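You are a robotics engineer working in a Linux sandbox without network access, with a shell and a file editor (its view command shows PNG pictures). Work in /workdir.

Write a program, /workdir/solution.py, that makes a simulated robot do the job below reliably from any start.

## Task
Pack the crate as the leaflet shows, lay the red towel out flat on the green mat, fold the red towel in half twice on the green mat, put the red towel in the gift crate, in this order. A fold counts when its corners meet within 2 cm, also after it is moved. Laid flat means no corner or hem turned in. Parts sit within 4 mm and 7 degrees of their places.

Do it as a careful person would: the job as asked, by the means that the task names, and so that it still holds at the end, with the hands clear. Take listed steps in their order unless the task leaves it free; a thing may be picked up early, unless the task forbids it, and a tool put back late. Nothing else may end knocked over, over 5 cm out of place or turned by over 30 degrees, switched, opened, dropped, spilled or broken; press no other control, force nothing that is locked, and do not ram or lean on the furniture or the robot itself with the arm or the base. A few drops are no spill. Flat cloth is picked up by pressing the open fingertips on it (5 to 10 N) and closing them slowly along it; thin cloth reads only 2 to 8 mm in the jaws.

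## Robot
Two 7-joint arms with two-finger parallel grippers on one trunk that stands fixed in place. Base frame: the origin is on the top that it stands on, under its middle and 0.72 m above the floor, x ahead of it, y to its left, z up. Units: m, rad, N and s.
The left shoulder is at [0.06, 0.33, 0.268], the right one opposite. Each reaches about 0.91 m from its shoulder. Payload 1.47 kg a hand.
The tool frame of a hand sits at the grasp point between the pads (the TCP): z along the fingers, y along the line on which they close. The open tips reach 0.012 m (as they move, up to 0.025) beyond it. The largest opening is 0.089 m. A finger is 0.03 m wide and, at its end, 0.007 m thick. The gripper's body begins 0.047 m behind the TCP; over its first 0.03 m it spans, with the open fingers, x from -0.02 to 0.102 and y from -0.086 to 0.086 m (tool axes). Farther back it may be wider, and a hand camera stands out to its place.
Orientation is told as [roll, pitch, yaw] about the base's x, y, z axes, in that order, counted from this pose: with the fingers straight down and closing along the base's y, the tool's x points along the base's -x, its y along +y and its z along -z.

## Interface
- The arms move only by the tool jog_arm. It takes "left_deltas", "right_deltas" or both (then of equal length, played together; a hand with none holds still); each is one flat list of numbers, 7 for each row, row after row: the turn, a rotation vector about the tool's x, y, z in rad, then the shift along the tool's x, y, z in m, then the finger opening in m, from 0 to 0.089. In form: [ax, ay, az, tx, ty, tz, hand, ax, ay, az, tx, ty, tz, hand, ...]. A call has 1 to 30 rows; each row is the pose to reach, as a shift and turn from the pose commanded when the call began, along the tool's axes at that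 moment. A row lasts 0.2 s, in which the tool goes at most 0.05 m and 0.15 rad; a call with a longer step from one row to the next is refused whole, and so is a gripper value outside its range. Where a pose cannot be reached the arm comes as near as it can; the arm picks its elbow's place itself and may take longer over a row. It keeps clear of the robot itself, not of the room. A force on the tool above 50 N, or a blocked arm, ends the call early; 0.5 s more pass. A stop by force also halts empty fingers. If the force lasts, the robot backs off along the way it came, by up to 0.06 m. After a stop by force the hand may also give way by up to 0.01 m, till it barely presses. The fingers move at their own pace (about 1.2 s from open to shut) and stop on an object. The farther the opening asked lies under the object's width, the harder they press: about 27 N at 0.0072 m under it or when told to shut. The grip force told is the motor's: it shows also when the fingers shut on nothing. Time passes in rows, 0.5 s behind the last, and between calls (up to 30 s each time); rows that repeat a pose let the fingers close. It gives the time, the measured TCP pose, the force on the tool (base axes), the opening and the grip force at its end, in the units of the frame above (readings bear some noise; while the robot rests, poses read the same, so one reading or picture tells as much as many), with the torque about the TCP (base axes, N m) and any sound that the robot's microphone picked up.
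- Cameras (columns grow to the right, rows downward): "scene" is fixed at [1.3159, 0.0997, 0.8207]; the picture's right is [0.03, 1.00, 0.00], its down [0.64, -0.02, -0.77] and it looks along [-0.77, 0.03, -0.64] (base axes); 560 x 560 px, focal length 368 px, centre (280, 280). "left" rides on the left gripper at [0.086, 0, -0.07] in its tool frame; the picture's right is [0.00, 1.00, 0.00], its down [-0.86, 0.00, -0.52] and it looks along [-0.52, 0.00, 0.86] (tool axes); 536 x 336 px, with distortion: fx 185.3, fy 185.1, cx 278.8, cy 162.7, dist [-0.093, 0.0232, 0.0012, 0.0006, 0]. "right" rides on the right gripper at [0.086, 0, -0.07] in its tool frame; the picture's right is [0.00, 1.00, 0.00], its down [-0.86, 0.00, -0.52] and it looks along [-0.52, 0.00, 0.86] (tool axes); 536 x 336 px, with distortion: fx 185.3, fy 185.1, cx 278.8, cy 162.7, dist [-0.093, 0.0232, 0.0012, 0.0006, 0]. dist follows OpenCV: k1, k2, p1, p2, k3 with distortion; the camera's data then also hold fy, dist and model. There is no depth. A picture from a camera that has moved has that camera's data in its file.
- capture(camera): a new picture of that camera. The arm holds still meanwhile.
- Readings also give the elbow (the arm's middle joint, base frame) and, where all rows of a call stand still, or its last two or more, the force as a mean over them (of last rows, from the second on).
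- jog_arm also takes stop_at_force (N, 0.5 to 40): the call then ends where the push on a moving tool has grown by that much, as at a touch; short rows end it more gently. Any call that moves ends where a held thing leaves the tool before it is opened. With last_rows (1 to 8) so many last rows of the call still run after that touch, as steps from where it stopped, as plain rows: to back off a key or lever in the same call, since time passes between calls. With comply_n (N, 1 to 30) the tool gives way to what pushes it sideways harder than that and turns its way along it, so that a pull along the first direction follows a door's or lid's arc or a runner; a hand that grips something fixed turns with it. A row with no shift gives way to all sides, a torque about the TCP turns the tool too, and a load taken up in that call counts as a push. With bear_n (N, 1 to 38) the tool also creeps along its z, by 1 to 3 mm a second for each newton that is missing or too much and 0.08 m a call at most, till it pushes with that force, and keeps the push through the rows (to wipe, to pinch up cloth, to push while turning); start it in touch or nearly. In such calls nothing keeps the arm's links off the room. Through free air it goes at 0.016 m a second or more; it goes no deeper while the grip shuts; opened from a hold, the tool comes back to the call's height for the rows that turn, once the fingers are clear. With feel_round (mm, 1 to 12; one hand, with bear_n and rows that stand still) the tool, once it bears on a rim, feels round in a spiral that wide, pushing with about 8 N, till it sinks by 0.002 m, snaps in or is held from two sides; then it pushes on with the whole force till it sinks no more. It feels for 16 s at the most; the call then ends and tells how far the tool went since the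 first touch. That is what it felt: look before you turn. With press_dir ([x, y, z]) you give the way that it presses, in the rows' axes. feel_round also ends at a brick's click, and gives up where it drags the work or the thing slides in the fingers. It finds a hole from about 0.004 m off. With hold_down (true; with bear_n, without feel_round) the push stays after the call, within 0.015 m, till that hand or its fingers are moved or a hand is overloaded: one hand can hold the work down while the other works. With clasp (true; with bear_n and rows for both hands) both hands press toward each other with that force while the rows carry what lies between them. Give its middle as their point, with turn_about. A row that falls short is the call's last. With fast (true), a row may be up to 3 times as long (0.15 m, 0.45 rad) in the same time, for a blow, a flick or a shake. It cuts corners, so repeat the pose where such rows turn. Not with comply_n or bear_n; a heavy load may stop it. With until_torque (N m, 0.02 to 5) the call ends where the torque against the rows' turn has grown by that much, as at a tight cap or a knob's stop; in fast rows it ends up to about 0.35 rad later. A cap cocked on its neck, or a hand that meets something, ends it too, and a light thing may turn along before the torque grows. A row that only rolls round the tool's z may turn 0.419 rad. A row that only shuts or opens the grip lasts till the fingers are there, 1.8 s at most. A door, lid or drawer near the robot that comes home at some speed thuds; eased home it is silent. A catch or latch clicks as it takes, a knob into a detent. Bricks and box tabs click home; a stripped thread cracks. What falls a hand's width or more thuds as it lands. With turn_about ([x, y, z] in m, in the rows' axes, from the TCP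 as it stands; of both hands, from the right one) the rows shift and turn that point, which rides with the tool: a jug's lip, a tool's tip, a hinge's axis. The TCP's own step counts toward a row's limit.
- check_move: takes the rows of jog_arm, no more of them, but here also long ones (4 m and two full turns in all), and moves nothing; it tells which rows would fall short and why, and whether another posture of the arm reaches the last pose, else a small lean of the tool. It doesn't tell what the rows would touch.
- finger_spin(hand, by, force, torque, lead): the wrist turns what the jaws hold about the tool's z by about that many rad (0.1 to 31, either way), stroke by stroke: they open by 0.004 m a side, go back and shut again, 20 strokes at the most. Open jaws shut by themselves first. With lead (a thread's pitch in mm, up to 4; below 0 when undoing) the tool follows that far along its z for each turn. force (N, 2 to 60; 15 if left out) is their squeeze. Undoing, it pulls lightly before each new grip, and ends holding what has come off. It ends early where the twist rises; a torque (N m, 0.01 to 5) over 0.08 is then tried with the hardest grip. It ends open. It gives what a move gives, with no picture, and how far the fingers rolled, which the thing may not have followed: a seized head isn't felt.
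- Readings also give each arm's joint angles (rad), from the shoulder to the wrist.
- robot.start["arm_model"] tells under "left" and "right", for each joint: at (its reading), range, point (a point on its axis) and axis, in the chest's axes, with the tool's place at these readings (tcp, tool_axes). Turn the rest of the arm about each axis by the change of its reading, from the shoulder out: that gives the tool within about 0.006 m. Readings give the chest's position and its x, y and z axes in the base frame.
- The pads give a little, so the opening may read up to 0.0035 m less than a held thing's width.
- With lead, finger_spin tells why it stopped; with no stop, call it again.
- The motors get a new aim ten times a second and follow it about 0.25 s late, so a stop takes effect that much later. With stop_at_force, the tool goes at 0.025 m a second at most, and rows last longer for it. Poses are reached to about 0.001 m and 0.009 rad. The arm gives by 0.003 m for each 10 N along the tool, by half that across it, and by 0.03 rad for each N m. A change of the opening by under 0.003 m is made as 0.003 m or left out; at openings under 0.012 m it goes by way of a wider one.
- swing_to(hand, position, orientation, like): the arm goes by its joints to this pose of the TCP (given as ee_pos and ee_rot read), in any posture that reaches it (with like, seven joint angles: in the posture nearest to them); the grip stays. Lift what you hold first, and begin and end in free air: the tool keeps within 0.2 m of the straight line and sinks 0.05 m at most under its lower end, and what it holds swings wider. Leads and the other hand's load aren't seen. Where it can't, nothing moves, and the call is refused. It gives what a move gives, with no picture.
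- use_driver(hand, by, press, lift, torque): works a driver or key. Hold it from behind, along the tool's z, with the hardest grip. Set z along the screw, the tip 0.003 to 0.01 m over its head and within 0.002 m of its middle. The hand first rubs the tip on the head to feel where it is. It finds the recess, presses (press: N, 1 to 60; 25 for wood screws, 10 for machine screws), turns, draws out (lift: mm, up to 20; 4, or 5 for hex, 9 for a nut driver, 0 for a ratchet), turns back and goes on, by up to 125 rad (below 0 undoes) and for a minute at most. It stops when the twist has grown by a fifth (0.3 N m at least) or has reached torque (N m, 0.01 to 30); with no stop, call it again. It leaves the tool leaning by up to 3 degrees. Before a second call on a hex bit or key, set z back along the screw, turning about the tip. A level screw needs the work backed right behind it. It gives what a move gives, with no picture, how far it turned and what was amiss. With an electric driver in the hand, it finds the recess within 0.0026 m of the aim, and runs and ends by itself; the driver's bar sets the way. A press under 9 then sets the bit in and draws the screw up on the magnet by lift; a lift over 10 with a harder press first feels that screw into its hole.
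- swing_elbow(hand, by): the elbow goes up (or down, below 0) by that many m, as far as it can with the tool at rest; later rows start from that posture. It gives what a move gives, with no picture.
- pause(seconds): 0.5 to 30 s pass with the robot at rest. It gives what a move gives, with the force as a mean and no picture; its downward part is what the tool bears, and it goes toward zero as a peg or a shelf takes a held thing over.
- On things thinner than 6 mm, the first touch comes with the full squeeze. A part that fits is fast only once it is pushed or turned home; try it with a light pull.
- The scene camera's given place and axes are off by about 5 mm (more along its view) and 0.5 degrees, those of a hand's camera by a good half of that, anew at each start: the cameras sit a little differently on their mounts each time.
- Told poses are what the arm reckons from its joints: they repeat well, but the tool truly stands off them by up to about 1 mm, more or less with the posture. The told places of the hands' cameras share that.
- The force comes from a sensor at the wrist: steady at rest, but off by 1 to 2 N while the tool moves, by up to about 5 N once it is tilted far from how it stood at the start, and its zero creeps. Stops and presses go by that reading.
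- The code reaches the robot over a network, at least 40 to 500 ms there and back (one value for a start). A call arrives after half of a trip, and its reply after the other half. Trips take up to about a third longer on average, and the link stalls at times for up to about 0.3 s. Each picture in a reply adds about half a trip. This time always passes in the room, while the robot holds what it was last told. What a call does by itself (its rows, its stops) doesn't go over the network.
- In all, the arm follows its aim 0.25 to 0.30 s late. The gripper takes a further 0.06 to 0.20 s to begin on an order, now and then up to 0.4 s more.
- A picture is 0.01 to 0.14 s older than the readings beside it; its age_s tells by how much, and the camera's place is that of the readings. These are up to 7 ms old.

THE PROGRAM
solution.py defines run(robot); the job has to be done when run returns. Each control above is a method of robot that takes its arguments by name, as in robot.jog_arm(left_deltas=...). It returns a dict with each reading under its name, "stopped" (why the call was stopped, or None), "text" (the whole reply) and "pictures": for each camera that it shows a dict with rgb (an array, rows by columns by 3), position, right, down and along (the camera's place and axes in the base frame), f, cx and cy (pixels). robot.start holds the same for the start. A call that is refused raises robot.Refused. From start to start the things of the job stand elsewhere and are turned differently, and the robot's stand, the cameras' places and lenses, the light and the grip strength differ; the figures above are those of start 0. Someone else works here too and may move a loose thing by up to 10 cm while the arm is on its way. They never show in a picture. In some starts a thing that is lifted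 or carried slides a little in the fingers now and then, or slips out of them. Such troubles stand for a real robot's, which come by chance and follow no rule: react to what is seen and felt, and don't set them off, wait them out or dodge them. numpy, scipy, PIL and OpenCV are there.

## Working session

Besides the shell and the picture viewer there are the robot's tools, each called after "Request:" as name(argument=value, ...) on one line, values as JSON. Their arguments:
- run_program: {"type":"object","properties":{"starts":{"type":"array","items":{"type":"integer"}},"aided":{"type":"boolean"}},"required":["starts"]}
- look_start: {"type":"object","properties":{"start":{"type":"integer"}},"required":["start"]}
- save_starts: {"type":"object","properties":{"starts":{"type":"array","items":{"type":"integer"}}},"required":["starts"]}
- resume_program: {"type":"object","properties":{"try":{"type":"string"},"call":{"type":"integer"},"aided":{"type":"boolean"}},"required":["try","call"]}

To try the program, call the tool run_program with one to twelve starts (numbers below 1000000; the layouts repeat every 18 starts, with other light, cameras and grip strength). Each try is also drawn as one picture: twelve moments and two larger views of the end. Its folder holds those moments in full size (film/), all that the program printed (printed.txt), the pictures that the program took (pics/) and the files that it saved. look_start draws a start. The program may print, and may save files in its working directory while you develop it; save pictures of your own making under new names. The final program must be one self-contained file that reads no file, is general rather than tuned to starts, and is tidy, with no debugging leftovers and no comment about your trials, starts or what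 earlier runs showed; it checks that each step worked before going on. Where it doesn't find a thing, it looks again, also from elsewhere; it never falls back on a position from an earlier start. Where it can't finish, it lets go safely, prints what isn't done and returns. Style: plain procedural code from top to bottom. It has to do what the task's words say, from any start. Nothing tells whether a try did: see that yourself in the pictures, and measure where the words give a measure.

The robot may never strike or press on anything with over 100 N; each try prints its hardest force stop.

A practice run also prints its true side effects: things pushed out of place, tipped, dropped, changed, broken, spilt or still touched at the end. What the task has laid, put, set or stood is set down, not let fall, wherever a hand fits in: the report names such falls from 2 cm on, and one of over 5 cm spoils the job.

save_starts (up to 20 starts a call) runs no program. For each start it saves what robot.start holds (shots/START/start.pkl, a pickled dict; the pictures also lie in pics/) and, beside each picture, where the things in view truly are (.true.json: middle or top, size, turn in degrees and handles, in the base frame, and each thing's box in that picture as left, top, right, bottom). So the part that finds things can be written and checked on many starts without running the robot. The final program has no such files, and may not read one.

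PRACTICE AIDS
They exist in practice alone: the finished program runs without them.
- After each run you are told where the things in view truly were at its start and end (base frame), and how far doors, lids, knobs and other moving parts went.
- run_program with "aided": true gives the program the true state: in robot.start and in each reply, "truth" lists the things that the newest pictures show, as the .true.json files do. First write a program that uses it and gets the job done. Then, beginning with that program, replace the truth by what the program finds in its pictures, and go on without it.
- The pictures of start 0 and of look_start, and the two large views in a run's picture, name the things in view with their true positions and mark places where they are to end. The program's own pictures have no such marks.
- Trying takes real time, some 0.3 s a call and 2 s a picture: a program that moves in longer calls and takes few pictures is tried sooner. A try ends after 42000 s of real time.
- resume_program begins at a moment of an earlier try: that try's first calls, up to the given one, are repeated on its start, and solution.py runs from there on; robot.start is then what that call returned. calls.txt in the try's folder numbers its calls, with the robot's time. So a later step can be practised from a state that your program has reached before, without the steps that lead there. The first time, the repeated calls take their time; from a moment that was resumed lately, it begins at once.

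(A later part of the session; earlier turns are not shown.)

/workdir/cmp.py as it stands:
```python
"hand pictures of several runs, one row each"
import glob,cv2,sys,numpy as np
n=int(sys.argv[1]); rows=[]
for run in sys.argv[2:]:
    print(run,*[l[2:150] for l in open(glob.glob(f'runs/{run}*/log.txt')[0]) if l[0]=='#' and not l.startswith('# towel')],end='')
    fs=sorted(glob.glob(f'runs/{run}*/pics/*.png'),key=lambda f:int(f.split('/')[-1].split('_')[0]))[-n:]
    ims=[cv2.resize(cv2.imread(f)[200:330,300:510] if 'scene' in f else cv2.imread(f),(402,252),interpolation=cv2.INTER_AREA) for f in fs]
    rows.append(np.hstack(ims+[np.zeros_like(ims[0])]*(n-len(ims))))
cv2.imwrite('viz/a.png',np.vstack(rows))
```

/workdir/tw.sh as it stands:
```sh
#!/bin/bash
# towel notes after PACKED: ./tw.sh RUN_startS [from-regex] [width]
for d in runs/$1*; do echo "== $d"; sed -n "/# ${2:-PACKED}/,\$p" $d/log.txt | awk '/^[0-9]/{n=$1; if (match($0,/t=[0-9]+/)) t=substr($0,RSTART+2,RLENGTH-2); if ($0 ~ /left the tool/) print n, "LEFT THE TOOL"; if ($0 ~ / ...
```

Request:
resume_program(try="120_start201", call=319, aided=true)

```text
start 201: the program ran to its end; ended at 731 s after 20 calls; force stops 0; side effects: none; picture: runs/126_start201/film.png
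truly, at the start (base frame, m): long divider middle [0.544, 0.056, 0.031], turned -135.0 degrees; short divider middle [0.47, 0.067, 0.031], turned -135.0 degrees; short divider middle [0.428, 0.11, 0.031], turned -135.0 degrees; greeting board middle [0.527, 0.166, 0.049], turned 135.0 degrees; tea tin middle [0.704, 0.18, 0.035], turned 71.0 degrees; candle tin middle [0.596, 0.281, 0.031], turned -21.0 degrees; cocoa tin middle [0.632, 0.0, 0.033], turned 160.0 degrees; red towel middle [0.345, 0.393, 0.025], its own corners [[0.369, 0.409, 0.005], [0.255, 0.412, 0.004], [0.386, 0.334, 0.051], [0.486, 0.324, 0.004]], 22% lying open; green mat top [0.29, 0.368, 0.003], turned 135.0 degrees; gift crate top [0.064, 0.686, 0.005], turned 135.0 degrees; gift crate leaflet middle [0.363, -0.118, 0.133], turned 138.0 degrees
truly, at the end (base frame, m): long divider middle [-0.004, 0.62, 0.03], turned -45.0 degrees; short divider middle [-0.001, 0.568, 0.03], turned -134.0 degrees; short divider middle [-0.056, 0.623, 0.03], turned -134.0 degrees; greeting board middle [-0.066, 0.557, 0.065], turned -45.0 degrees; tea tin middle [0.023, 0.535, 0.04], turned -141.0 degrees; candle tin middle [-0.033, 0.593, 0.036], turned 119.0 degrees; cocoa tin middle [-0.089, 0.648, 0.038], turned -36.0 degrees; red towel middle [0.063, 0.694, 0.009], its own corners [[0.177, 0.674, 0.011], [0.172, 0.674, 0.008], [0.174, 0.677, 0.006], [0.177, 0.675, 0.014]], 25% lying open; green mat top [0.29, 0.368, 0.003], turned 135.0 degrees; gift crate top [0.063, 0.688, 0.005], turned 135.0 degrees; gift crate middle [0.031, 0.656, 0.021], turned 135.0 degrees; gift crate leaflet middle [0.363, -0.118, 0.133], turned 138.0 degrees; square stamp middle [-0.29, 0.375, 0.016], turned -33.0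 degrees; oblong stamp middle [-0.346, 0.431, 0.016], turned 25.0 degrees
```

```bash
cd /workdir; python cmp.py 1 126
```

```text
126 variant full(0.07,0)
 gathered left (-30,20,0) 0.0045 28.6
 held ('(-218,76,1) (1,-4,3) (-6,-1,5) (-2,2,9)', 9)
 0.295 ('(-89,117,1) (1,-4,3) (-6,-1,5) (-2,2,9)', 9) 0.0045
 0.185 ('(37,131,1) (1,-4,3) (-6,-1,5) (-3,3,8)', 9) 0.0045
 0.065 ('(151,131,1) (1,-4,3) (-6,-1,5) (-3,3,8)', 9) 0.0045
 -0.025 ('(268,141,41) (1,-3,44) (-1,1,50) (6,0,54)', 14) 0.0045
 -0.072 ('(286,135,3) (-1,-4,5) (-5,1,8) (-4,1,11)', 9) 0.0045
 -0.088 ('(299,134,3) (-1,-4,5) (-4,0,8) (-3,0,11)', 8) 0.0045
 opened ('(302,135,3) (-1,-4,5) (-5,-1,8) (-4,1,11)', 9)
 STOWED ('(302,135,3) (-1,-4,5) (-4,0,8) (-4,1,11)', 9)
```

View /workdir/viz/a.png

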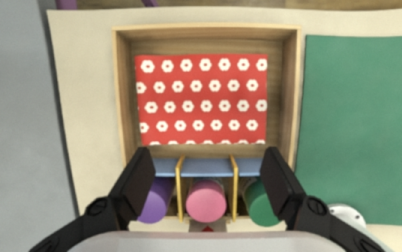

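Request:
resume_program(try="120_start201", call=319, aided=true)

```text
start 201: the program ran to its end; ended at 730 s after 20 calls; force stops 0; side effects: none; picture: runs/127_start201/film.png
truly, at the start (base frame, m): long divider middle [0.544, 0.056, 0.031], turned -135.0 degrees; short divider middle [0.47, 0.067, 0.031], turned -135.0 degrees; short divider middle [0.428, 0.11, 0.031], turned -135.0 degrees; greeting board middle [0.527, 0.166, 0.049], turned 135.0 degrees; tea tin middle [0.704, 0.18, 0.035], turned 71.0 degrees; candle tin middle [0.596, 0.281, 0.031], turned -21.0 degrees; cocoa tin middle [0.632, 0.0, 0.033], turned 160.0 degrees; red towel middle [0.345, 0.393, 0.025], its own corners [[0.369, 0.409, 0.005], [0.255, 0.412, 0.004], [0.386, 0.334, 0.051], [0.486, 0.324, 0.004]], 22% lying open; green mat top [0.29, 0.368, 0.003], turned 135.0 degrees; gift crate top [0.064, 0.686, 0.005], turned 135.0 degrees; gift crate leaflet middle [0.363, -0.118, 0.133], turned 138.0 degrees
truly, at the end (base frame, m): long divider middle [-0.004, 0.62, 0.03], turned -45.0 degrees; short divider middle [-0.001, 0.569, 0.03], turned -134.0 degrees; short divider middle [-0.056, 0.624, 0.03], turned -134.0 degrees; greeting board middle [-0.066, 0.557, 0.065], turned -45.0 degrees; tea tin middle [0.024, 0.535, 0.04], turned -141.0 degrees; candle tin middle [-0.033, 0.593, 0.036], turned 119.0 degrees; cocoa tin middle [-0.088, 0.648, 0.038], turned -36.0 degrees; red towel middle [0.064, 0.693, 0.009], its own corners [[0.178, 0.67, 0.011], [0.173, 0.67, 0.008], [0.175, 0.673, 0.006], [0.177, 0.671, 0.014]], 27% lying open; green mat top [0.29, 0.368, 0.003], turned 135.0 degrees; gift crate top [0.063, 0.688, 0.005],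 turned 135.0 degrees; gift crate middle [0.031, 0.656, 0.021], turned 135.0 degrees; gift crate leaflet middle [0.363, -0.118, 0.133], turned 138.0 degrees; square stamp middle [-0.29, 0.375, 0.016], turned -33.0 degrees; oblong stamp middle [-0.346, 0.431, 0.016], turned 25.0 degrees
```

Request:
resume_program(try="120_start201", call=319, aided=true)

```text
start 201: the program ran to its end; ended at 731 s after 20 calls; force stops 0; side effects: none; picture: runs/128_start201/film.png
truly, at the start (base frame, m): long divider middle [0.544, 0.056, 0.031], turned -135.0 degrees; short divider middle [0.47, 0.067, 0.031], turned -135.0 degrees; short divider middle [0.428, 0.11, 0.031], turned -135.0 degrees; greeting board middle [0.527, 0.166, 0.049], turned 135.0 degrees; tea tin middle [0.704, 0.18, 0.035], turned 71.0 degrees; candle tin middle [0.596, 0.281, 0.031], turned -21.0 degrees; cocoa tin middle [0.632, 0.0, 0.033], turned 160.0 degrees; red towel middle [0.345, 0.393, 0.025], its own corners [[0.369, 0.409, 0.005], [0.255, 0.412, 0.004], [0.386, 0.334, 0.051], [0.486, 0.324, 0.004]], 22% lying open; green mat top [0.29, 0.368, 0.003], turned 135.0 degrees; gift crate top [0.064, 0.686, 0.005], turned 135.0 degrees; gift crate leaflet middle [0.363, -0.118, 0.133], turned 138.0 degrees
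truly, at the end (base frame, m): long divider middle [-0.004, 0.62, 0.03], turned -45.0 degrees; short divider middle [-0.001, 0.568, 0.03], turned -134.0 degrees; short divider middle [-0.056, 0.623, 0.03], turned -134.0 degrees; greeting board middle [-0.065, 0.557, 0.065], turned -45.0 degrees; tea tin middle [0.024, 0.535, 0.04], turned -141.0 degrees; candle tin middle [-0.033, 0.593, 0.036], turned 119.0 degrees; cocoa tin middle [-0.088, 0.648, 0.038], turned -36.0 degrees; red towel middle [0.062, 0.695, 0.009], its own corners [[0.177, 0.675, 0.011], [0.172, 0.676, 0.008], [0.173, 0.679, 0.006], [0.176, 0.675, 0.014]], 25% lying open; green mat top [0.29, 0.368, 0.003], turned 135.0 degrees; gift crate top [0.063, 0.688, 0.005], turned 135.0 degrees; gift crate middle [0.032, 0.656, 0.021], turned 135.0 degrees; gift crate leaflet middle [0.363, -0.118, 0.133], turned 138.0 degrees; square stamp middle [-0.29, 0.375, 0.016], turned -33.0 degrees; oblong stamp middle [-0.346, 0.431, 0.016], turned 25.0 degrees
```

```bash
cd /workdir; python cmp.py 1 127 128 126
```

```text
127 variant full(0.07,0.004)
 gathered left (-26,20,0) 0.0036 27.7
 held ('(-216,75,1) (1,-3,3) (-6,-1,5) (-1,3,9)', 9)
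 0.295 ('(-91,115,1) (1,-4,3) (-7,-1,5) (-3,3,9)', 9) 0.0036
 0.185 ('(34,129,1) (1,-4,3) (-6,-1,5) (-2,2,8)', 8) 0.0036
 0.065 ('(147,129,1) (1,-4,3) (-6,-1,5) (-2,2,8)', 8) 0.0036
 -0.025 ('(242,136,28) (-4,-2,37) (-6,1,40) (-4,2,47)', 19) 0.0036
 -0.072 ('(283,133,3) (-1,-4,5) (-4,0,8) (-3,0,11)', 8) 0.0036
 -0.088 ('(296,132,3) (-1,-4,5) (-4,-1,8) (-3,0,11)', 8) 0.0036
 opened ('(298,133,3) (-1,-4,5) (-4,0,8) (-3,0,11)', 8)
 STOWED ('(298,133,3) (-1,-4,5) (-4,0,8) (-3,0,11)', 8)
128 variant full(0.07,-0.004)
 gathered left (-34,19,0) 0.0045 28.6
 held ('(-219,75,1) (1,-4,3) (-7,-1,5) (-3,3,8)', 9)
 0.295 ('(-87,119,1) (1,-4,3) (-6,-2,5) (-2,2,9)', 9) 0.0045
 0.185 ('(39,132,1) (1,-4,3) (-6,-1,5) (-2,2,8)', 8) 0.0045
 0.065 ('(152,131,1) (1,-4,3) (-6,-1,5) (-3,3,8)', 9) 0.0045
 -0.025 ('(269,139,26) (0,-6,31) (3,1,39) (7,-6,52)', 28) 0.0045
 -0.072 ('(287,135,3) (0,-3,5) (-4,0,8) (-4,0,11)', 9) 0.0045
 -0.088 ('(302,135,3) (-1,-4,5) (-5,-1,8) (-4,0,11)', 9) 0.0045
 opened ('(304,135,3) (-1,-3,5) (-6,0,8) (-5,-1,11)', 9)
 STOWED ('(304,135,3) (-1,-3,5) (-6,0,8) (-5,-1,11)', 9)
126 variant full(0.07,0)
 gathered left (-30,20,0) 0.0045 28.6
 held ('(-218,76,1) (1,-4,3) (-6,-1,5) (-2,2,9)', 9)
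 0.295 ('(-89,117,1) (1,-4,3) (-6,-1,5) (-2,2,9)', 9) 0.0045
 0.185 ('(37,131,1) (1,-4,3) (-6,-1,5) (-3,3,8)', 9) 0.0045
 0.065 ('(151,131,1) (1,-4,3) (-6,-1,5) (-3,3,8)', 9) 0.0045
 -0.025 ('(268,141,41) (1,-3,44) (-1,1,50) (6,0,54)', 14) 0.0045
 -0.072 ('(286,135,3) (-1,-4,5) (-5,1,8) (-4,1,11)', 9) 0.0045
 -0.088 ('(299,134,3) (-1,-4,5) (-4,0,8) (-3,0,11)', 8) 0.0045
 opened ('(302,135,3) (-1,-4,5) (-5,-1,8) (-4,1,11)', 9)
 STOWED ('(302,135,3) (-1,-4,5) (-4,0,8) (-4,1,11)', 9)
```

```bash
cd /workdir && grep -h -E "FLAT|# spread" runs/115_start20*/log.txt | cut -c1-200; grep -E "gathered|drape|^# [0-9]|released|folded" runs/120_start201/log.txt | cut -c1-170 | head -24; grep -n " r n=" runs/120_start201/log.txt | sed -n 1,14p | cut -c1-170; grep -n "def on_mat" -A14 src/c_things.py; grep -n "def stand_by" -B14 -A12 src/*.py | cut -d- -f3- | head -50
```

```text
# spread (18,-12,0) [0.3782 0.1897] 0.951 [0.0015 0.0159 0.0021 0.0059]
# spread (-13,41,0) [0.3906 0.2654] 0.999 [0.0044 0.0067 0.0037 0.0038]
# spread (-13,41,0) [0.3906 0.2654] 0.999 [0.0044 0.0067 0.0037 0.0038]
# FLAT ('(184,-90,6) (-199,-102,8) (-217,167,1) (180,181,5)', 0.98, 0.013)
# spread (4,-33,0) [0.3933 0.1991] 0.971 [0.0045 0.0333 0.0063 0.0049]
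# spread (-13,35,0) [0.3936 0.2756] 1.002 [0.005 0.003 0.003 0.01 ]
# spread (-13,35,0) [0.3936 0.2756] 1.002 [0.005 0.003 0.003 0.01 ]
# FLAT ('(181,176,1) (-212,163,1) (-206,-107,11) (189,-97,14)', 1.0, 0.017)
# spread (10,-29,0) [0.3354 0.1851] 0.96 [0.0157 0.0236 0.0287 0.0044]
# spread (9,-26,0) [0.3375 0.1891] 0.953 [0.0068 0.0178 0.0204 0.012 ]
# spread (8,-10,0) [0.3582 0.1977] 0.935 [0.0192 0.0075 0.0086 0.0023]
# spread (4,-31,0) [0.3601 0.1877] 0.926 [0.0152 0.0036 0.0024 0.0136]
# spread (-4,-36,0) [0.3751 0.1742] 0.958 [0.0152 0.02   0.0051 0.0262]
# spread (25,-41,0) [0.3917 0.1501] 0.973 [0.0026 0.0079 0.0045 0.0076]
# spread (-17,38,0) [0.3918 0.2399] 0.998 [0.0079 0.0037 0.0049 0.0147]
# spread (-17,38,0) [0.3918 0.2399] 0.998 [0.0079 0.0037 0.0049 0.0147]
# spread (-15,20,0) [0.3916 0.2743] 0.998 [0.0168 0.0049 0.0063 0.0136]
# spread (-15,20,0) [0.3916 0.2743] 0.998 [0.0168 0.0049 0.0063 0.0136]
# spread (-15,20,0) [0.3921 0.2748] 0.999 [0.0094 0.004  0.0056 0.0138]
# spread (-15,20,0) [0.3921 0.2748] 0.999 [0.0094 0.004  0.0056 0.0138]
# spread (2,-21,0) [0.3537 0.2007] 0.992 [0.0181 0.0167 0.0286 0.0039]
# spread (5,-37,0) [0.3827 0.1819] 0.984 [0.0131 0.0243 0.0066 0.0056]
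# spread (-8,37,0) [0.393  0.2736] 1.0 [0.0061 0.0016 0.0056 0.0029]
# spread (-8,37,0) [0.393  0.2736] 1.0 [0.0061 0.0016 0.0056 0.0029]
# FLAT ('(184,180,0) (-210,167,1) (-201,-109,6) (194,-88,1)', 1.0, 0.013)
# gathered left (166,39,0) 0.0024 27.1
# gathered right (-192,29,0) 0.0024 27.7
# drape 0.12 0.14 ('(170,148,1) (-224,115,4) (-224,71,2) (175,86,1)', 0.25, 0.132)
# drape 0.17 0.19 ('(167,192,51) (-228,163,56) (-227,129,51) (169,143,48)', 0.18, 0.183)
# drape 0.175 0.16 ('(166,199,21) (-228,169,27) (-227,136,22) (168,148,19)', 0.18, 0.154)
# drape 0.11 0.115 ('(166,159,1) (-227,130,3) (-227,132,1) (170,151,1)', 0.31, 0.109)
# drape 0.035 0.04 ('(175,124,4) (-220,110,3) (-222,113,1) (176,122,1)', 0.48, 0.033)
# drape 0.0 0.036 ('(178,85,4) (-218,73,3) (-219,75,1) (179,82,1)', 0.49, 0.029)
# 0.25 ('(-219,75,1) (1,-2,3) (396,12,5) (398,7,1)', 398)
# 0.6 ('(-219,75,1) (1,-2,3) (395,13,4) (398,7,1)', 398)
# 1.0 ('(-219,75,1) (1,-2,3) (380,34,12) (393,5,13)', 393)
# 1.4 ('(-219,75,1) (1,-2,3) (327,79,2) (345,57,1)', 350)
# 1.8 ('(-219,75,1) (1,-2,3) (257,108,1) (270,100,4)', 288)
# 2.2 ('(-219,75,1) (1,-2,3) (173,114,2) (181,113,5)', 214)
# 2.6 ('(-219,75,1) (1,-2,3) (84,88,2) (91,90,6)', 129)
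# 2.9 ('(-219,75,1) (1,-2,3) (29,47,1) (35,50,4)', 62)
# 3.171592653589793 ('(-219,75,1) (1,-4,3) (-7,-1,4) (-3,3,8)', 9)
# released ('(-219,75,1) (1,-4,3) (-7,-1,5) (-3,3,8)', 9)
# folded (-121,16,0) [0.2004 0.1397] ('(-219,75,1) (1,-4,3) (-7,-1,5) (-3,3,8)', 9)
# gathered left (-34,72,0) 0.0033 27.5
15:13 jog_a t=631.2 (9) r n=14 p=[0.4473, 0.2533, 0.0682] r=[-0.004, 0.001, -0.821] F=[-0.5, 0.3, -0.1] T=[-0.05, -0.1, 0.0] w=0.0495 g=0.0 q=[0.8, 1.06, 0.38, 0.92, -0.3
16:14 jog_a t=633.3 (7) r n=7 p=[0.4473, 0.2532, 0.0372] r=[-0.004, 0.001, -0.821] F=[-0.1, 0.0, -0.2] T=[-0.02, -0.04, 0.0] w=0.0495 g=0.0 q=[0.8, 1.1, 0.37, 0.93, -0.36
17:15 jog_a t=636.0 (8) r n=16 p=[0.4472, 0.2532, 0.0281] r=[-0.004, 0.001, -0.821] F=[-0.9, -0.6, 1.5] T=[0.0, -0.09, 0.0] w=0.0495 g=0.1 q=[0.8, 1.12, 0.37, 0.94, -0.36
18:16 jog_a t=641.2 (17) r n=11 p=[0.4486, 0.2548, 0.0296] r=[0.013, -0.002, -0.81] F=[-0.8, 0.2, 5.7] T=[0.0, -0.12, -0.01] w=0.0129 g=0.2 q=[0.8, 1.11, 0.37, 0.95, -0.3
19:17 jog_a t=642.2 (3) r n=1 p=[0.4476, 0.2527, 0.0304] r=[0.004, -0.004, -0.81] F=[-0.5, 0.0, 0.6] T=[0.04, -0.11, 0.0] w=0.0132 g=0.1 q=[0.8, 1.1, 0.37, 0.96, -0.37, 1
20:18 jog_a t=644.0 (5) r n=1 p=[0.4476, 0.2527, 0.0304] r=[0.004, -0.004, -0.81] F=[-0.6, -0.2, 0.3] T=[0.04, -0.09, 0.0] w=0.0024 g=28.2 q=[0.8, 1.1, 0.37, 0.96, -0.37,
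21:19 jog_a t=645.1 (3) r n=1 p=[0.4474, 0.2526, 0.0405] r=[0.004, -0.004, -0.81] F=[-0.5, 0.0, 0.5] T=[0.01, -0.08, 0.0] w=0.0024 g=27.7 q=[0.8, 1.09, 0.37, 0.96, -0.36,
24:20 jog_a t=646.6 (5) r n=4 p=[0.488, 0.276, 0.1402] r=[0.45, 0.002, -0.845] F=[-0.2, 0.5, 0.4] T=[-0.1, 0.05, -0.04] w=0.0024 g=27.7 q=[0.76, 0.77, 0.3, 1.36, -0.52, 0
27:21 jog_a t=648.4 (7) r n=3 p=[0.5254, 0.3091, 0.1906] r=[0.657, -0.002, -0.85] F=[-0.3, 0.1, 0.2] T=[-0.04, 0.08, -0.05] w=0.0024 g=27.6 q=[0.8, 0.81, 0.23, 1.25, -0.6
29:22 pause t=650.6 (8) r n=0 p=[0.5253, 0.309, 0.1903] r=[0.654, -0.001, -0.85] F=[-0.3, -0.1, 0.2] T=[-0.03, 0.07, -0.04] w=0.0024 g=28.6 q=[0.8, 0.81, 0.23, 1.25, -0.6
32:23 jog_a t=651.8 (5) r n=2 p=[0.5284, 0.3129, 0.161] r=[0.656, -0.002, -0.848] F=[-0.3, 0.2, 0.2] T=[-0.06, 0.07, -0.05] w=0.0024 g=28.4 q=[0.82, 0.87, 0.21, 1.23, -0.
35:24 jog_a t=653.9 (7) r n=6 p=[0.4811, 0.269, 0.117] r=[0.506, -0.004, -0.85] F=[-0.6, 0.4, 0.4] T=[-0.04, -0.03, -0.06] w=0.0024 g=28.1 q=[0.78, 0.75, 0.25, 1.49, -0.6
38:25 jog_a t=655.9 (9) r n=6 p=[0.4238, 0.2193, 0.0426] r=[0.208, -0.003, -0.846] F=[-0.3, 0.0, 0.3] T=[0.06, -0.06, 0.0] w=0.0024 g=27.9 q=[0.72, 0.77, 0.35, 1.58, -0.4
41:26 jog_a t=657.9 (8) r n=6 p=[0.3975, 0.1972, 0.0389] r=[0.105, -0.001, -0.847] F=[-0.1, 0.1, 0.6] T=[0.02, -0.06, 0.0] w=0.0024 g=27.9 q=[0.69, 0.73, 0.39, 1.64, -0.4
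86:def on_mat(u, v, z=0.0):
87-    return at_height(state["mat"], MAT_TOP + z) + way(u, v)
88-
89-
90-def pixels_of(picture, outline, place):
91-    """The part of a picture that an upright convex solid covers."""
92-    origin, axes = level_frame(place)
93-    corners = cv2.convexHull(project(picture, origin + outline[:, 0] @ axes.T).astype(np.int32))
94-    mask = cv2.fillConvexPoly(np.zeros(picture["free"].shape, np.uint8), corners, 1)
95-    return cv2.dilate(mask, np.ones((7, 7))) > 0
96-
97-
98-def mat_pixels(picture):
99-    corners = [at_height(shifted(state["mat"], *corner), MAT_TOP) for corner in rectangle(*MAT_SIZE)]
100-    rim = [a + share * (b - a) for a, b in zip(corners, corners[1:] + corners) for share in np.arange(0, 1, 0.05)]
    for bearing in np.clip(bearings, *BEARINGS[hand]):
        place = at_height(SHOULDER[hand] + 0.4 * along(bearing), SAFE_HEIGHT)
        travel(hand, place, tool_axes(bearing + np.pi, 0.6 * along(bearing)), SAFE_HEIGHT)
        pictures.append(look(hand))
    return pictures


def park(hand):
    bearing, distance = (1.31, 0.46) if hand == "left" else (-0.26, 0.33)
    place = at_height(SHOULDER[hand] + distance * along(bearing), SAFE_HEIGHT)
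    if norm(aim(hand)[0] - place) > 0.01:
        travel(hand, place, tool_axes(bearing + np.pi), SAFE_HEIGHT)


src/d_pack.py:23:def stand_by(hand):
    """Waits beside the mat, past the leaflet, from where the hand can go down on a straight way."""
    bearing = bearing_of(hand, state["mat"]) + (0.4 if hand == "left" else -0.4)
    place = at_height(SHOULDER[hand] + 0.5 * along(bearing), SAFE_HEIGHT)
    travel(hand, place, tool_axes(bearing + np.pi), min(aim(hand)[0][2] + 0.1, SAFE_HEIGHT))


def views_round(hand, place, z):
    """Pictures of a place from its four sides, as far as the arm reaches them."""
    yaws = sorted(place[2] + np.pi / 2 * np.arange(4), key=lambda yaw: (yaw - bearing_of(hand, place)) % (2 * np.pi))
    pictures = []
    for yaw, eye_z, aside in zip(yaws, z + np.array([0.0, 0.03, -0.02, 0.01]), (0.05, -0.05, 0.05, -0.05)):
        view = viewpoint(at_height(place, eye_z) + aside * along(yaw + np.pi / 2), yaw, 0.35)
```

```bash
cd /workdir && ./tw.sh 115_start202 | grep -v -E "pair|gathered|lowest" | cut -c1-150 | sed -n 1,90p
```

```text
== runs/115_start202
  PACKED
431 940 map ((-116,-3,3) (4,-54,1) (-155,-5,38) (-226,43,1), 0.23, 0.06)
434 943 map ((-116,-3,3) (4,-54,1) (-155,-5,38) (-226,43,1), 0.23, 0.06)
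462 1001 taut 0.417 ((-17,88,227) (-285,-76,353) (-207,84,156) (-19,244,362), 0.31, 0.389)
467 1010 laid ((-34,62,1) (-130,-227,9) (-197,27,1) (123,76,18), 0.49, 0.041)
472 1020 map ((-35,64,1) (-130,-227,9) (-198,26,1) (132,69,32), 0.51, 0.046)
472 1020 hem (-195,26,2) (171,86,2) False
493 1067 taut 0.351 ((66,106,210) (-187,-72,187) (-197,-58,399) (50,142,435), 0.15, 0.449)
498 1077 laid ((138,62,1) (-181,-27,1) (-134,-131,5) (161,-26,45), 0.54, 0.057)
505 1090 map ((139,61,1) (-181,-27,1) (-135,-134,1) (147,-26,38), 0.54, 0.055)
505 1090 spread (10,-29,0) [0.3354 0.1851] 0.96 [0.0157 0.0236 0.0287 0.0044]
505 1090 hem (-178,-25,2) (202,-7,2) False
520 LEFT THE TOOL
526 1146 TROUBLE the left hand did not get hold of the towel ((136,81,2) (-181,-27,1) (-135,-134,1) (151,-59,11), 0.55, 0.049)
533 1158 map ((137,81,2) (-181,-27,1) (-135,-134,1) (152,-58,11), 0.55, 0.049)
533 1158 spread (9,-26,0) [0.3375 0.1891] 0.953 [0.0068 0.0178 0.0204 0.012 ]
533 1158 hem (-178,-25,2) (150,110,2) False
559 1217 taut 0.345 ((56,182,403) (-198,-60,407) (-170,-90,195) (76,160,190), 0.17, 0.432)
563 1225 laid ((180,6,8) (-134,-131,11) (-194,7,2) (161,107,24), 0.61, 0.042)
570 1237 map ((194,2,1) (-141,-130,3) (-194,7,2) (161,107,24), 0.61, 0.043)
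570 1237 spread (8,-10,0) [0.3582 0.1977] 0.935 [0.0192 0.0075 0.0086 0.0023]
570 1237 hem (-130,-164,2) (209,0,2) False
595 1304 taut 0.357 ((73,187,408) (-199,-57,407) (-247,-63,258) (39,161,192), 0.14, 0.443)
599 1313 laid ((199,4,12) (-131,-128,12) (-184,-41,1) (125,121,21), 0.54, 0.049)
606 1324 map ((188,-4,1) (-140,-119,9) (-184,-41,1) (125,121,21), 0.58, 0.04)
606 1324 spread (4,-31,0) [0.3601 0.1877] 0.926 [0.0152 0.0036 0.0024 0.0136]
606 1324 hem (-204,-34,2) (134,126,2) False
630 1383 taut 0.354 ((109,112,190) (-215,-74,222) (-216,-60,399) (65,166,431), 0.2, 0.44)
636 1394 laid ((149,91,2) (-167,-78,1) (-150,-129,7) (183,-10,36), 0.55, 0.045)
643 1406 map ((149,91,2) (-165,-80,1) (-141,-129,4) (202,-23,29), 0.57, 0.039)
643 1406 spread (-4,-36,0) [0.3751 0.1742] 0.958 [0.0152 0.02   0.0051 0.0262]
643 1406 hem (-207,-79,2) (150,108,2) False
647 LEFT THE TOOL
667 1466 taut 0.382 ((85,192,398) (-177,-54,406) (-182,-93,231) (69,191,222), 0.16, 0.434)
672 1477 laid ((212,5,5) (-113,-136,9) (-168,-67,2) (181,97,7), 0.49, 0.046)
679 1489 map ((173,22,2) (-110,-144,14) (-168,-68,1) (181,97,7), 0.52, 0.039)
679 1489 spread (25,-41,0) [0.3917 0.1501] 0.973 [0.0026 0.0079 0.0045 0.0076]
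679 1489 hem (-178,-59,2) (181,99,2) True
704 1539 taut 0.37 ((158,99,95) (-194,-35,124) (-205,-20,334) (154,124,323), 0.1, 0.353)
709 1549 laid ((167,173,1) (-215,127,10) (-203,-75,15) (174,-55,3), 0.84, 0.034)
716 1563 map ((167,173,1) (-215,127,10) (-206,-77,3) (172,-41,3), 0.88, 0.018)
716 1563 spread (-17,38,0) [0.3918 0.2399] 0.998 [0.0079 0.0037 0.0049 0.0147]
716 1563 spread (-17,38,0) [0.3918 0.2399] 0.998 [0.0079 0.0037 0.0049 0.0147]
722 1575 smoothed left (185,-100,0) ((167,173,1) (-215,127,10) (-198,-133,8) (176,-79,16), 0.99, 0.019)
728 1587 smoothed right (-193,-132,0) ((167,173,1) (-215,127,10) (-198,-135,8) (176,-79,16), 0.99, 0.019)
732 1594 map ((167,173,1) (-215,127,10) (-198,-135,8) (176,-79,16), 0.99, 0.019)
732 1594 spread (-15,20,0) [0.3916 0.2743] 0.998 [0.0168 0.0049 0.0063 0.0136]
732 1594 spread (-15,20,0) [0.3916 0.2743] 0.998 [0.0168 0.0049 0.0063 0.0136]
738 1607 smoothed left (186,-100,0) ((167,173,1) (-215,127,10) (-198,-135,8) (181,-89,20), 1.0, 0.023)
744 1619 smoothed right (-192,-134,0) ((167,173,1) (-215,127,10) (-198,-135,8) (181,-89,20), 1.0, 0.023)
748 1626 map ((167,173,1) (-215,127,10) (-198,-135,8) (181,-89,20), 1.0, 0.023)
748 1626 spread (-15,20,0) [0.3921 0.2748] 0.999 [0.0094 0.004  0.0056 0.0138]
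748 1626 spread (-15,20,0) [0.3921 0.2748] 0.999 [0.0094 0.004  0.0056 0.0138]
751 1630 map ((167,173,1) (-215,127,10) (-198,-135,8) (181,-89,20), 1.0, 0.023)
782 1700 taut 0.416 ((-288,-58,346) (-39,158,215) (-20,241,376) (-180,43,210), 0.21, 0.379)
787 1709 laid ((-134,-212,0) (-36,121,8) (120,76,30) (-150,-17,19), 0.41, 0.033)
795 1726 map ((-134,-212,0) (-36,121,8) (164,114,9) (-150,-18,19), 0.41, 0.035)
801 1737 map ((-125,-224,12) (-36,121,8) (165,114,9) (-150,-18,19), 0.44, 0.036)
804 1740 map ((-125,-224,12) (-36,121,8) (165,114,9) (-150,-18,19), 0.44, 0.036)
834 1810 taut 0.407 ((-112,157,190) (-275,-63,369) (-195,42,190) (-26,236,364), 0.19, 0.409)
841 1823 laid ((-76,120,7) (-119,-213,23) (-174,-12,1) (116,70,20), 0.51, 0.062)
846 1832 map ((-62,118,8) (-120,-212,23) (-174,-12,1) (154,49,16), 0.53, 0.063)
850 1841 FAILED Trouble(the towel could not be laid flat) [(run, 5), (put_towel_away, 2079), (lay_out, 1923)]
```

```bash
cd /workdir && ls runs/115_start202/pics | tail -40 | tr '\n' ' '; cat pics.py; grep -n capture runs/115_start202/log.txt | tail -32 | cut -c1-50 | tr '\n' ';'
```

```text
627_left.json 627_left.png 665_left.json 665_left.png 703_left.json 703_left.png 740_left.json 740_left.png 778_left.json 778_left.png 794_left.json 794_left.png 811_left.json 811_left.png 814_left.json 814_left.png 829_right.json 829_right.png 831_right.json 831_right.png 833_right.json 833_right.png 835_right.json 835_right.png 859_left.json 859_left.png 865_left.json 865_left.png 868_left.json 868_left.png 883_right.json 883_right.png 885_right.json 885_right.png 887_right.json 887_right.png 889_right.json 889_right.png 911_left.json 911_left.png "last N hand pictures of a run, in a grid -> viz/a.png"
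import glob,cv2,sys,numpy as np
run,n=sys.argv[1],int(sys.argv[2]); cols=int(sys.argv[3]) if len(sys.argv)>3 else 3; skip=int(sys.argv[4]) if len(sys.argv)>4 else 0
fs=sorted(glob.glob(f'runs/{run}*/pics/*.png'),key=lambda f:int(f.split('/')[-1].split('_')[0]))
fs=fs[-n-skip:len(fs)-skip]
ims=[]
for f in fs:
    im=cv2.imread(f)
    im=cv2.resize(im[130:350,250:560],(536,336)) if 'scene' in f else im
    cv2.putText(im,f.split('/')[-1][:-4],(4,330),0,0.6,(0,255,255),2); ims.append(im)
ims+=[np.zeros_like(ims[0])]*(-len(ims)%cols)
cv2.imwrite('viz/a.png',np.vstack([np.hstack(ims[i:i+cols]) for i in range(0,len(ims),cols)]))
511:411 capture {'camera': 'left'};519:418 capture {'camera': 'left'};533:428 capture {'camera': 'left'};538:431 capture {'camera': 'left'};542:434 capture {'camera': 'left'};558:447 capture {'camera': 'right'};560:449 capture {'camera': 'right'};562:451 capture {'camera': 'right'};564:453 capture {'camera': 'right'};591:472 capture {'camera': 'left'};640:505 capture {'camera': 'left'};690:533 capture {'camera': 'left'};748:570 capture {'camera': 'left'};802:606 capture {'camera': 'left'};858:643 capture {'camera': 'left'};912:679 capture {'camera': 'left'};965:716 capture {'camera': 'left'};986:732 capture {'camera': 'left'};1007:748 capture {'camera': 'left'};1013:751 capture {'camera': 'left'};1031:766 capture {'camera': 'right'};1033:768 capture {'camera': 'right'};1035:770 capture {'camera': 'right'};1037:772 capture {'camera': 'right'};1068:795 capture {'camera': 'left'};1075:801 capture {'camera': 'left'};1081:804 capture {'camera': 'left'};1099:819 capture {'camera': 'right'};1101:821 capture {'camera': 'right'};1103:823 capture {'camera': 'right'};1105:825 capture {'camera': 'right'};1134:846 capture {'camera': 'left'};
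```

```bash
cd /workdir && python - <<'E'
import glob,cv2,numpy as np
fs=sorted(glob.glob('runs/115_start202/pics/*left.png'),key=lambda f:int(f.split('/')[-1].split('_')[0]))[-15:-5]
ims=[]
for f in fs:
    im=cv2.resize(cv2.imread(f)[10:230,130:430],None,fx=1.3,fy=1.3); cv2.putText(im,f.split('/')[-1][:-4],(4,280),0,0.6,(0,255,255),2); ims.append(im)
ims+=[ims[0]*0]*2
cv2.imwrite('viz/a.png',np.vstack([np.hstack(ims[i:i+4]) for i in range(0,12,4)]))
E
```

```text
(no output)
```

View /workdir/viz/a.png

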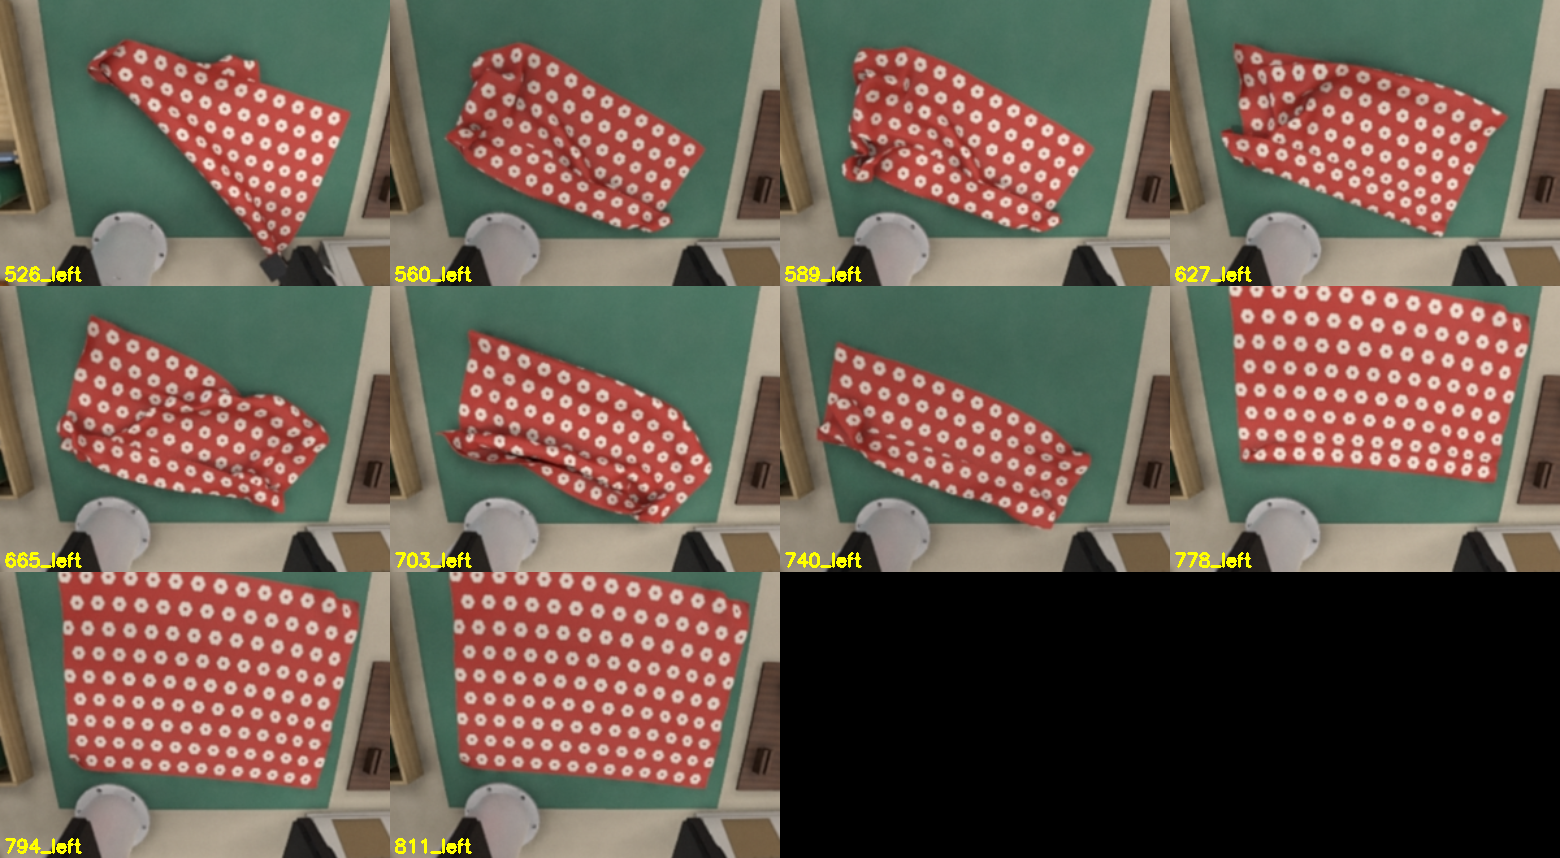

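```bash
cd /workdir && ls shots | tr '\n' ' '; python - <<'E'
import glob,cv2,numpy as np
ims=[]
for s in range(18):
    f=glob.glob(f'shots/{s}/pics/*scene.png')
    if not f: continue
    im=cv2.imread(f[0]); im=cv2.resize(im[110:400,150:520] ,(310,243)); cv2.putText(im,str(s),(4,20),0,0.7,(0,255,255),2); ims.append(im)
ims+=[ims[0]*0]*(-len(ims)%5)
cv2.imwrite('viz/a.png',np.vstack([np.hstack(ims[i:i+5]) for i in range(0,len(ims),5)]))
E
sed -n 1,85p src/c_things.py | grep -n -E "def |^[A-Z_]+ =" ; grep -n "def look_at_crate" -A22 src/d_pack.py; grep -n "def pack_crate" -B3 -A40 src/d_pack.py
```

```text
0 1 10 12 13 14 15 16 17 2 3 4 5 6 7 8 9 14:BOARDS = {"long divider": ("blue", 0.234, 0.05), "first short divider": ("yellow", 0.088, 0.05),
17:TINS = {"tea tin": ("green", 0.070), "candle tin": ("pink", 0.062), "cocoa tin": ("purple", 0.066)}
18:PART_COLOURS = {name: data[0] for name, data in (BOARDS | TINS).items()}
19:SIZES = ({name: np.array([length, BOARD_THICKNESS, height]) for name, (_, length, height) in BOARDS.items()}
21:SEATS = {name: 0.0215 if name == "greeting board" else FLOOR for name in SIZES}     # the heights of their feet
25:PLACES = {"long divider": (0.0, SIDE_GROOVES_Y, 0.0),
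32:def crate_outline():
36:    def add(start, end, outward, spacing=0.018):
60:def part_outline(name, foot):
67:def edge_colour(name):
72:def mat_outline():
76:def shifted(place, x, y, yaw=0.0):
81:def way(u, v):
112:def look_at_crate(view, height=None):
113-    """Goes to the pose that view gives for the crate as it stands, and measures the crate from there."""
114-    for _ in range(3):
115-        travel("left", *view(), height)
116-        if follow_crate():
117-            return
118-    raise Trouble("the crate was lost from sight")
119-
120-
121-def place_in_crate(name):
122-    return shifted(state["crate"], *PLACES[name])
123-
124-
125-# ---------------------------------------------------------------- holding parts
126-
127-GRIP_DEPTH = 0.002      # of the grasp point under a board's top edge
128-TIN_GRIP_DEPTH = 0.004
129-
130-
131-def holds_part(hand, width):
132-    return grip_force(hand) > 5 and abs(opening(hand) - width + 0.001) < 0.0028
133-
134-
591-    measure_boards(hand_for("long divider", rack), rack)
592-
593-
594:def pack_crate(pictures):
595-    """Puts the parts into the crate in the leaflet's order."""
596-    find_parts(pictures)
597-    for name in PLACES:
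598-        pack_with_retries(name)
599-    state["places"] = {}
```

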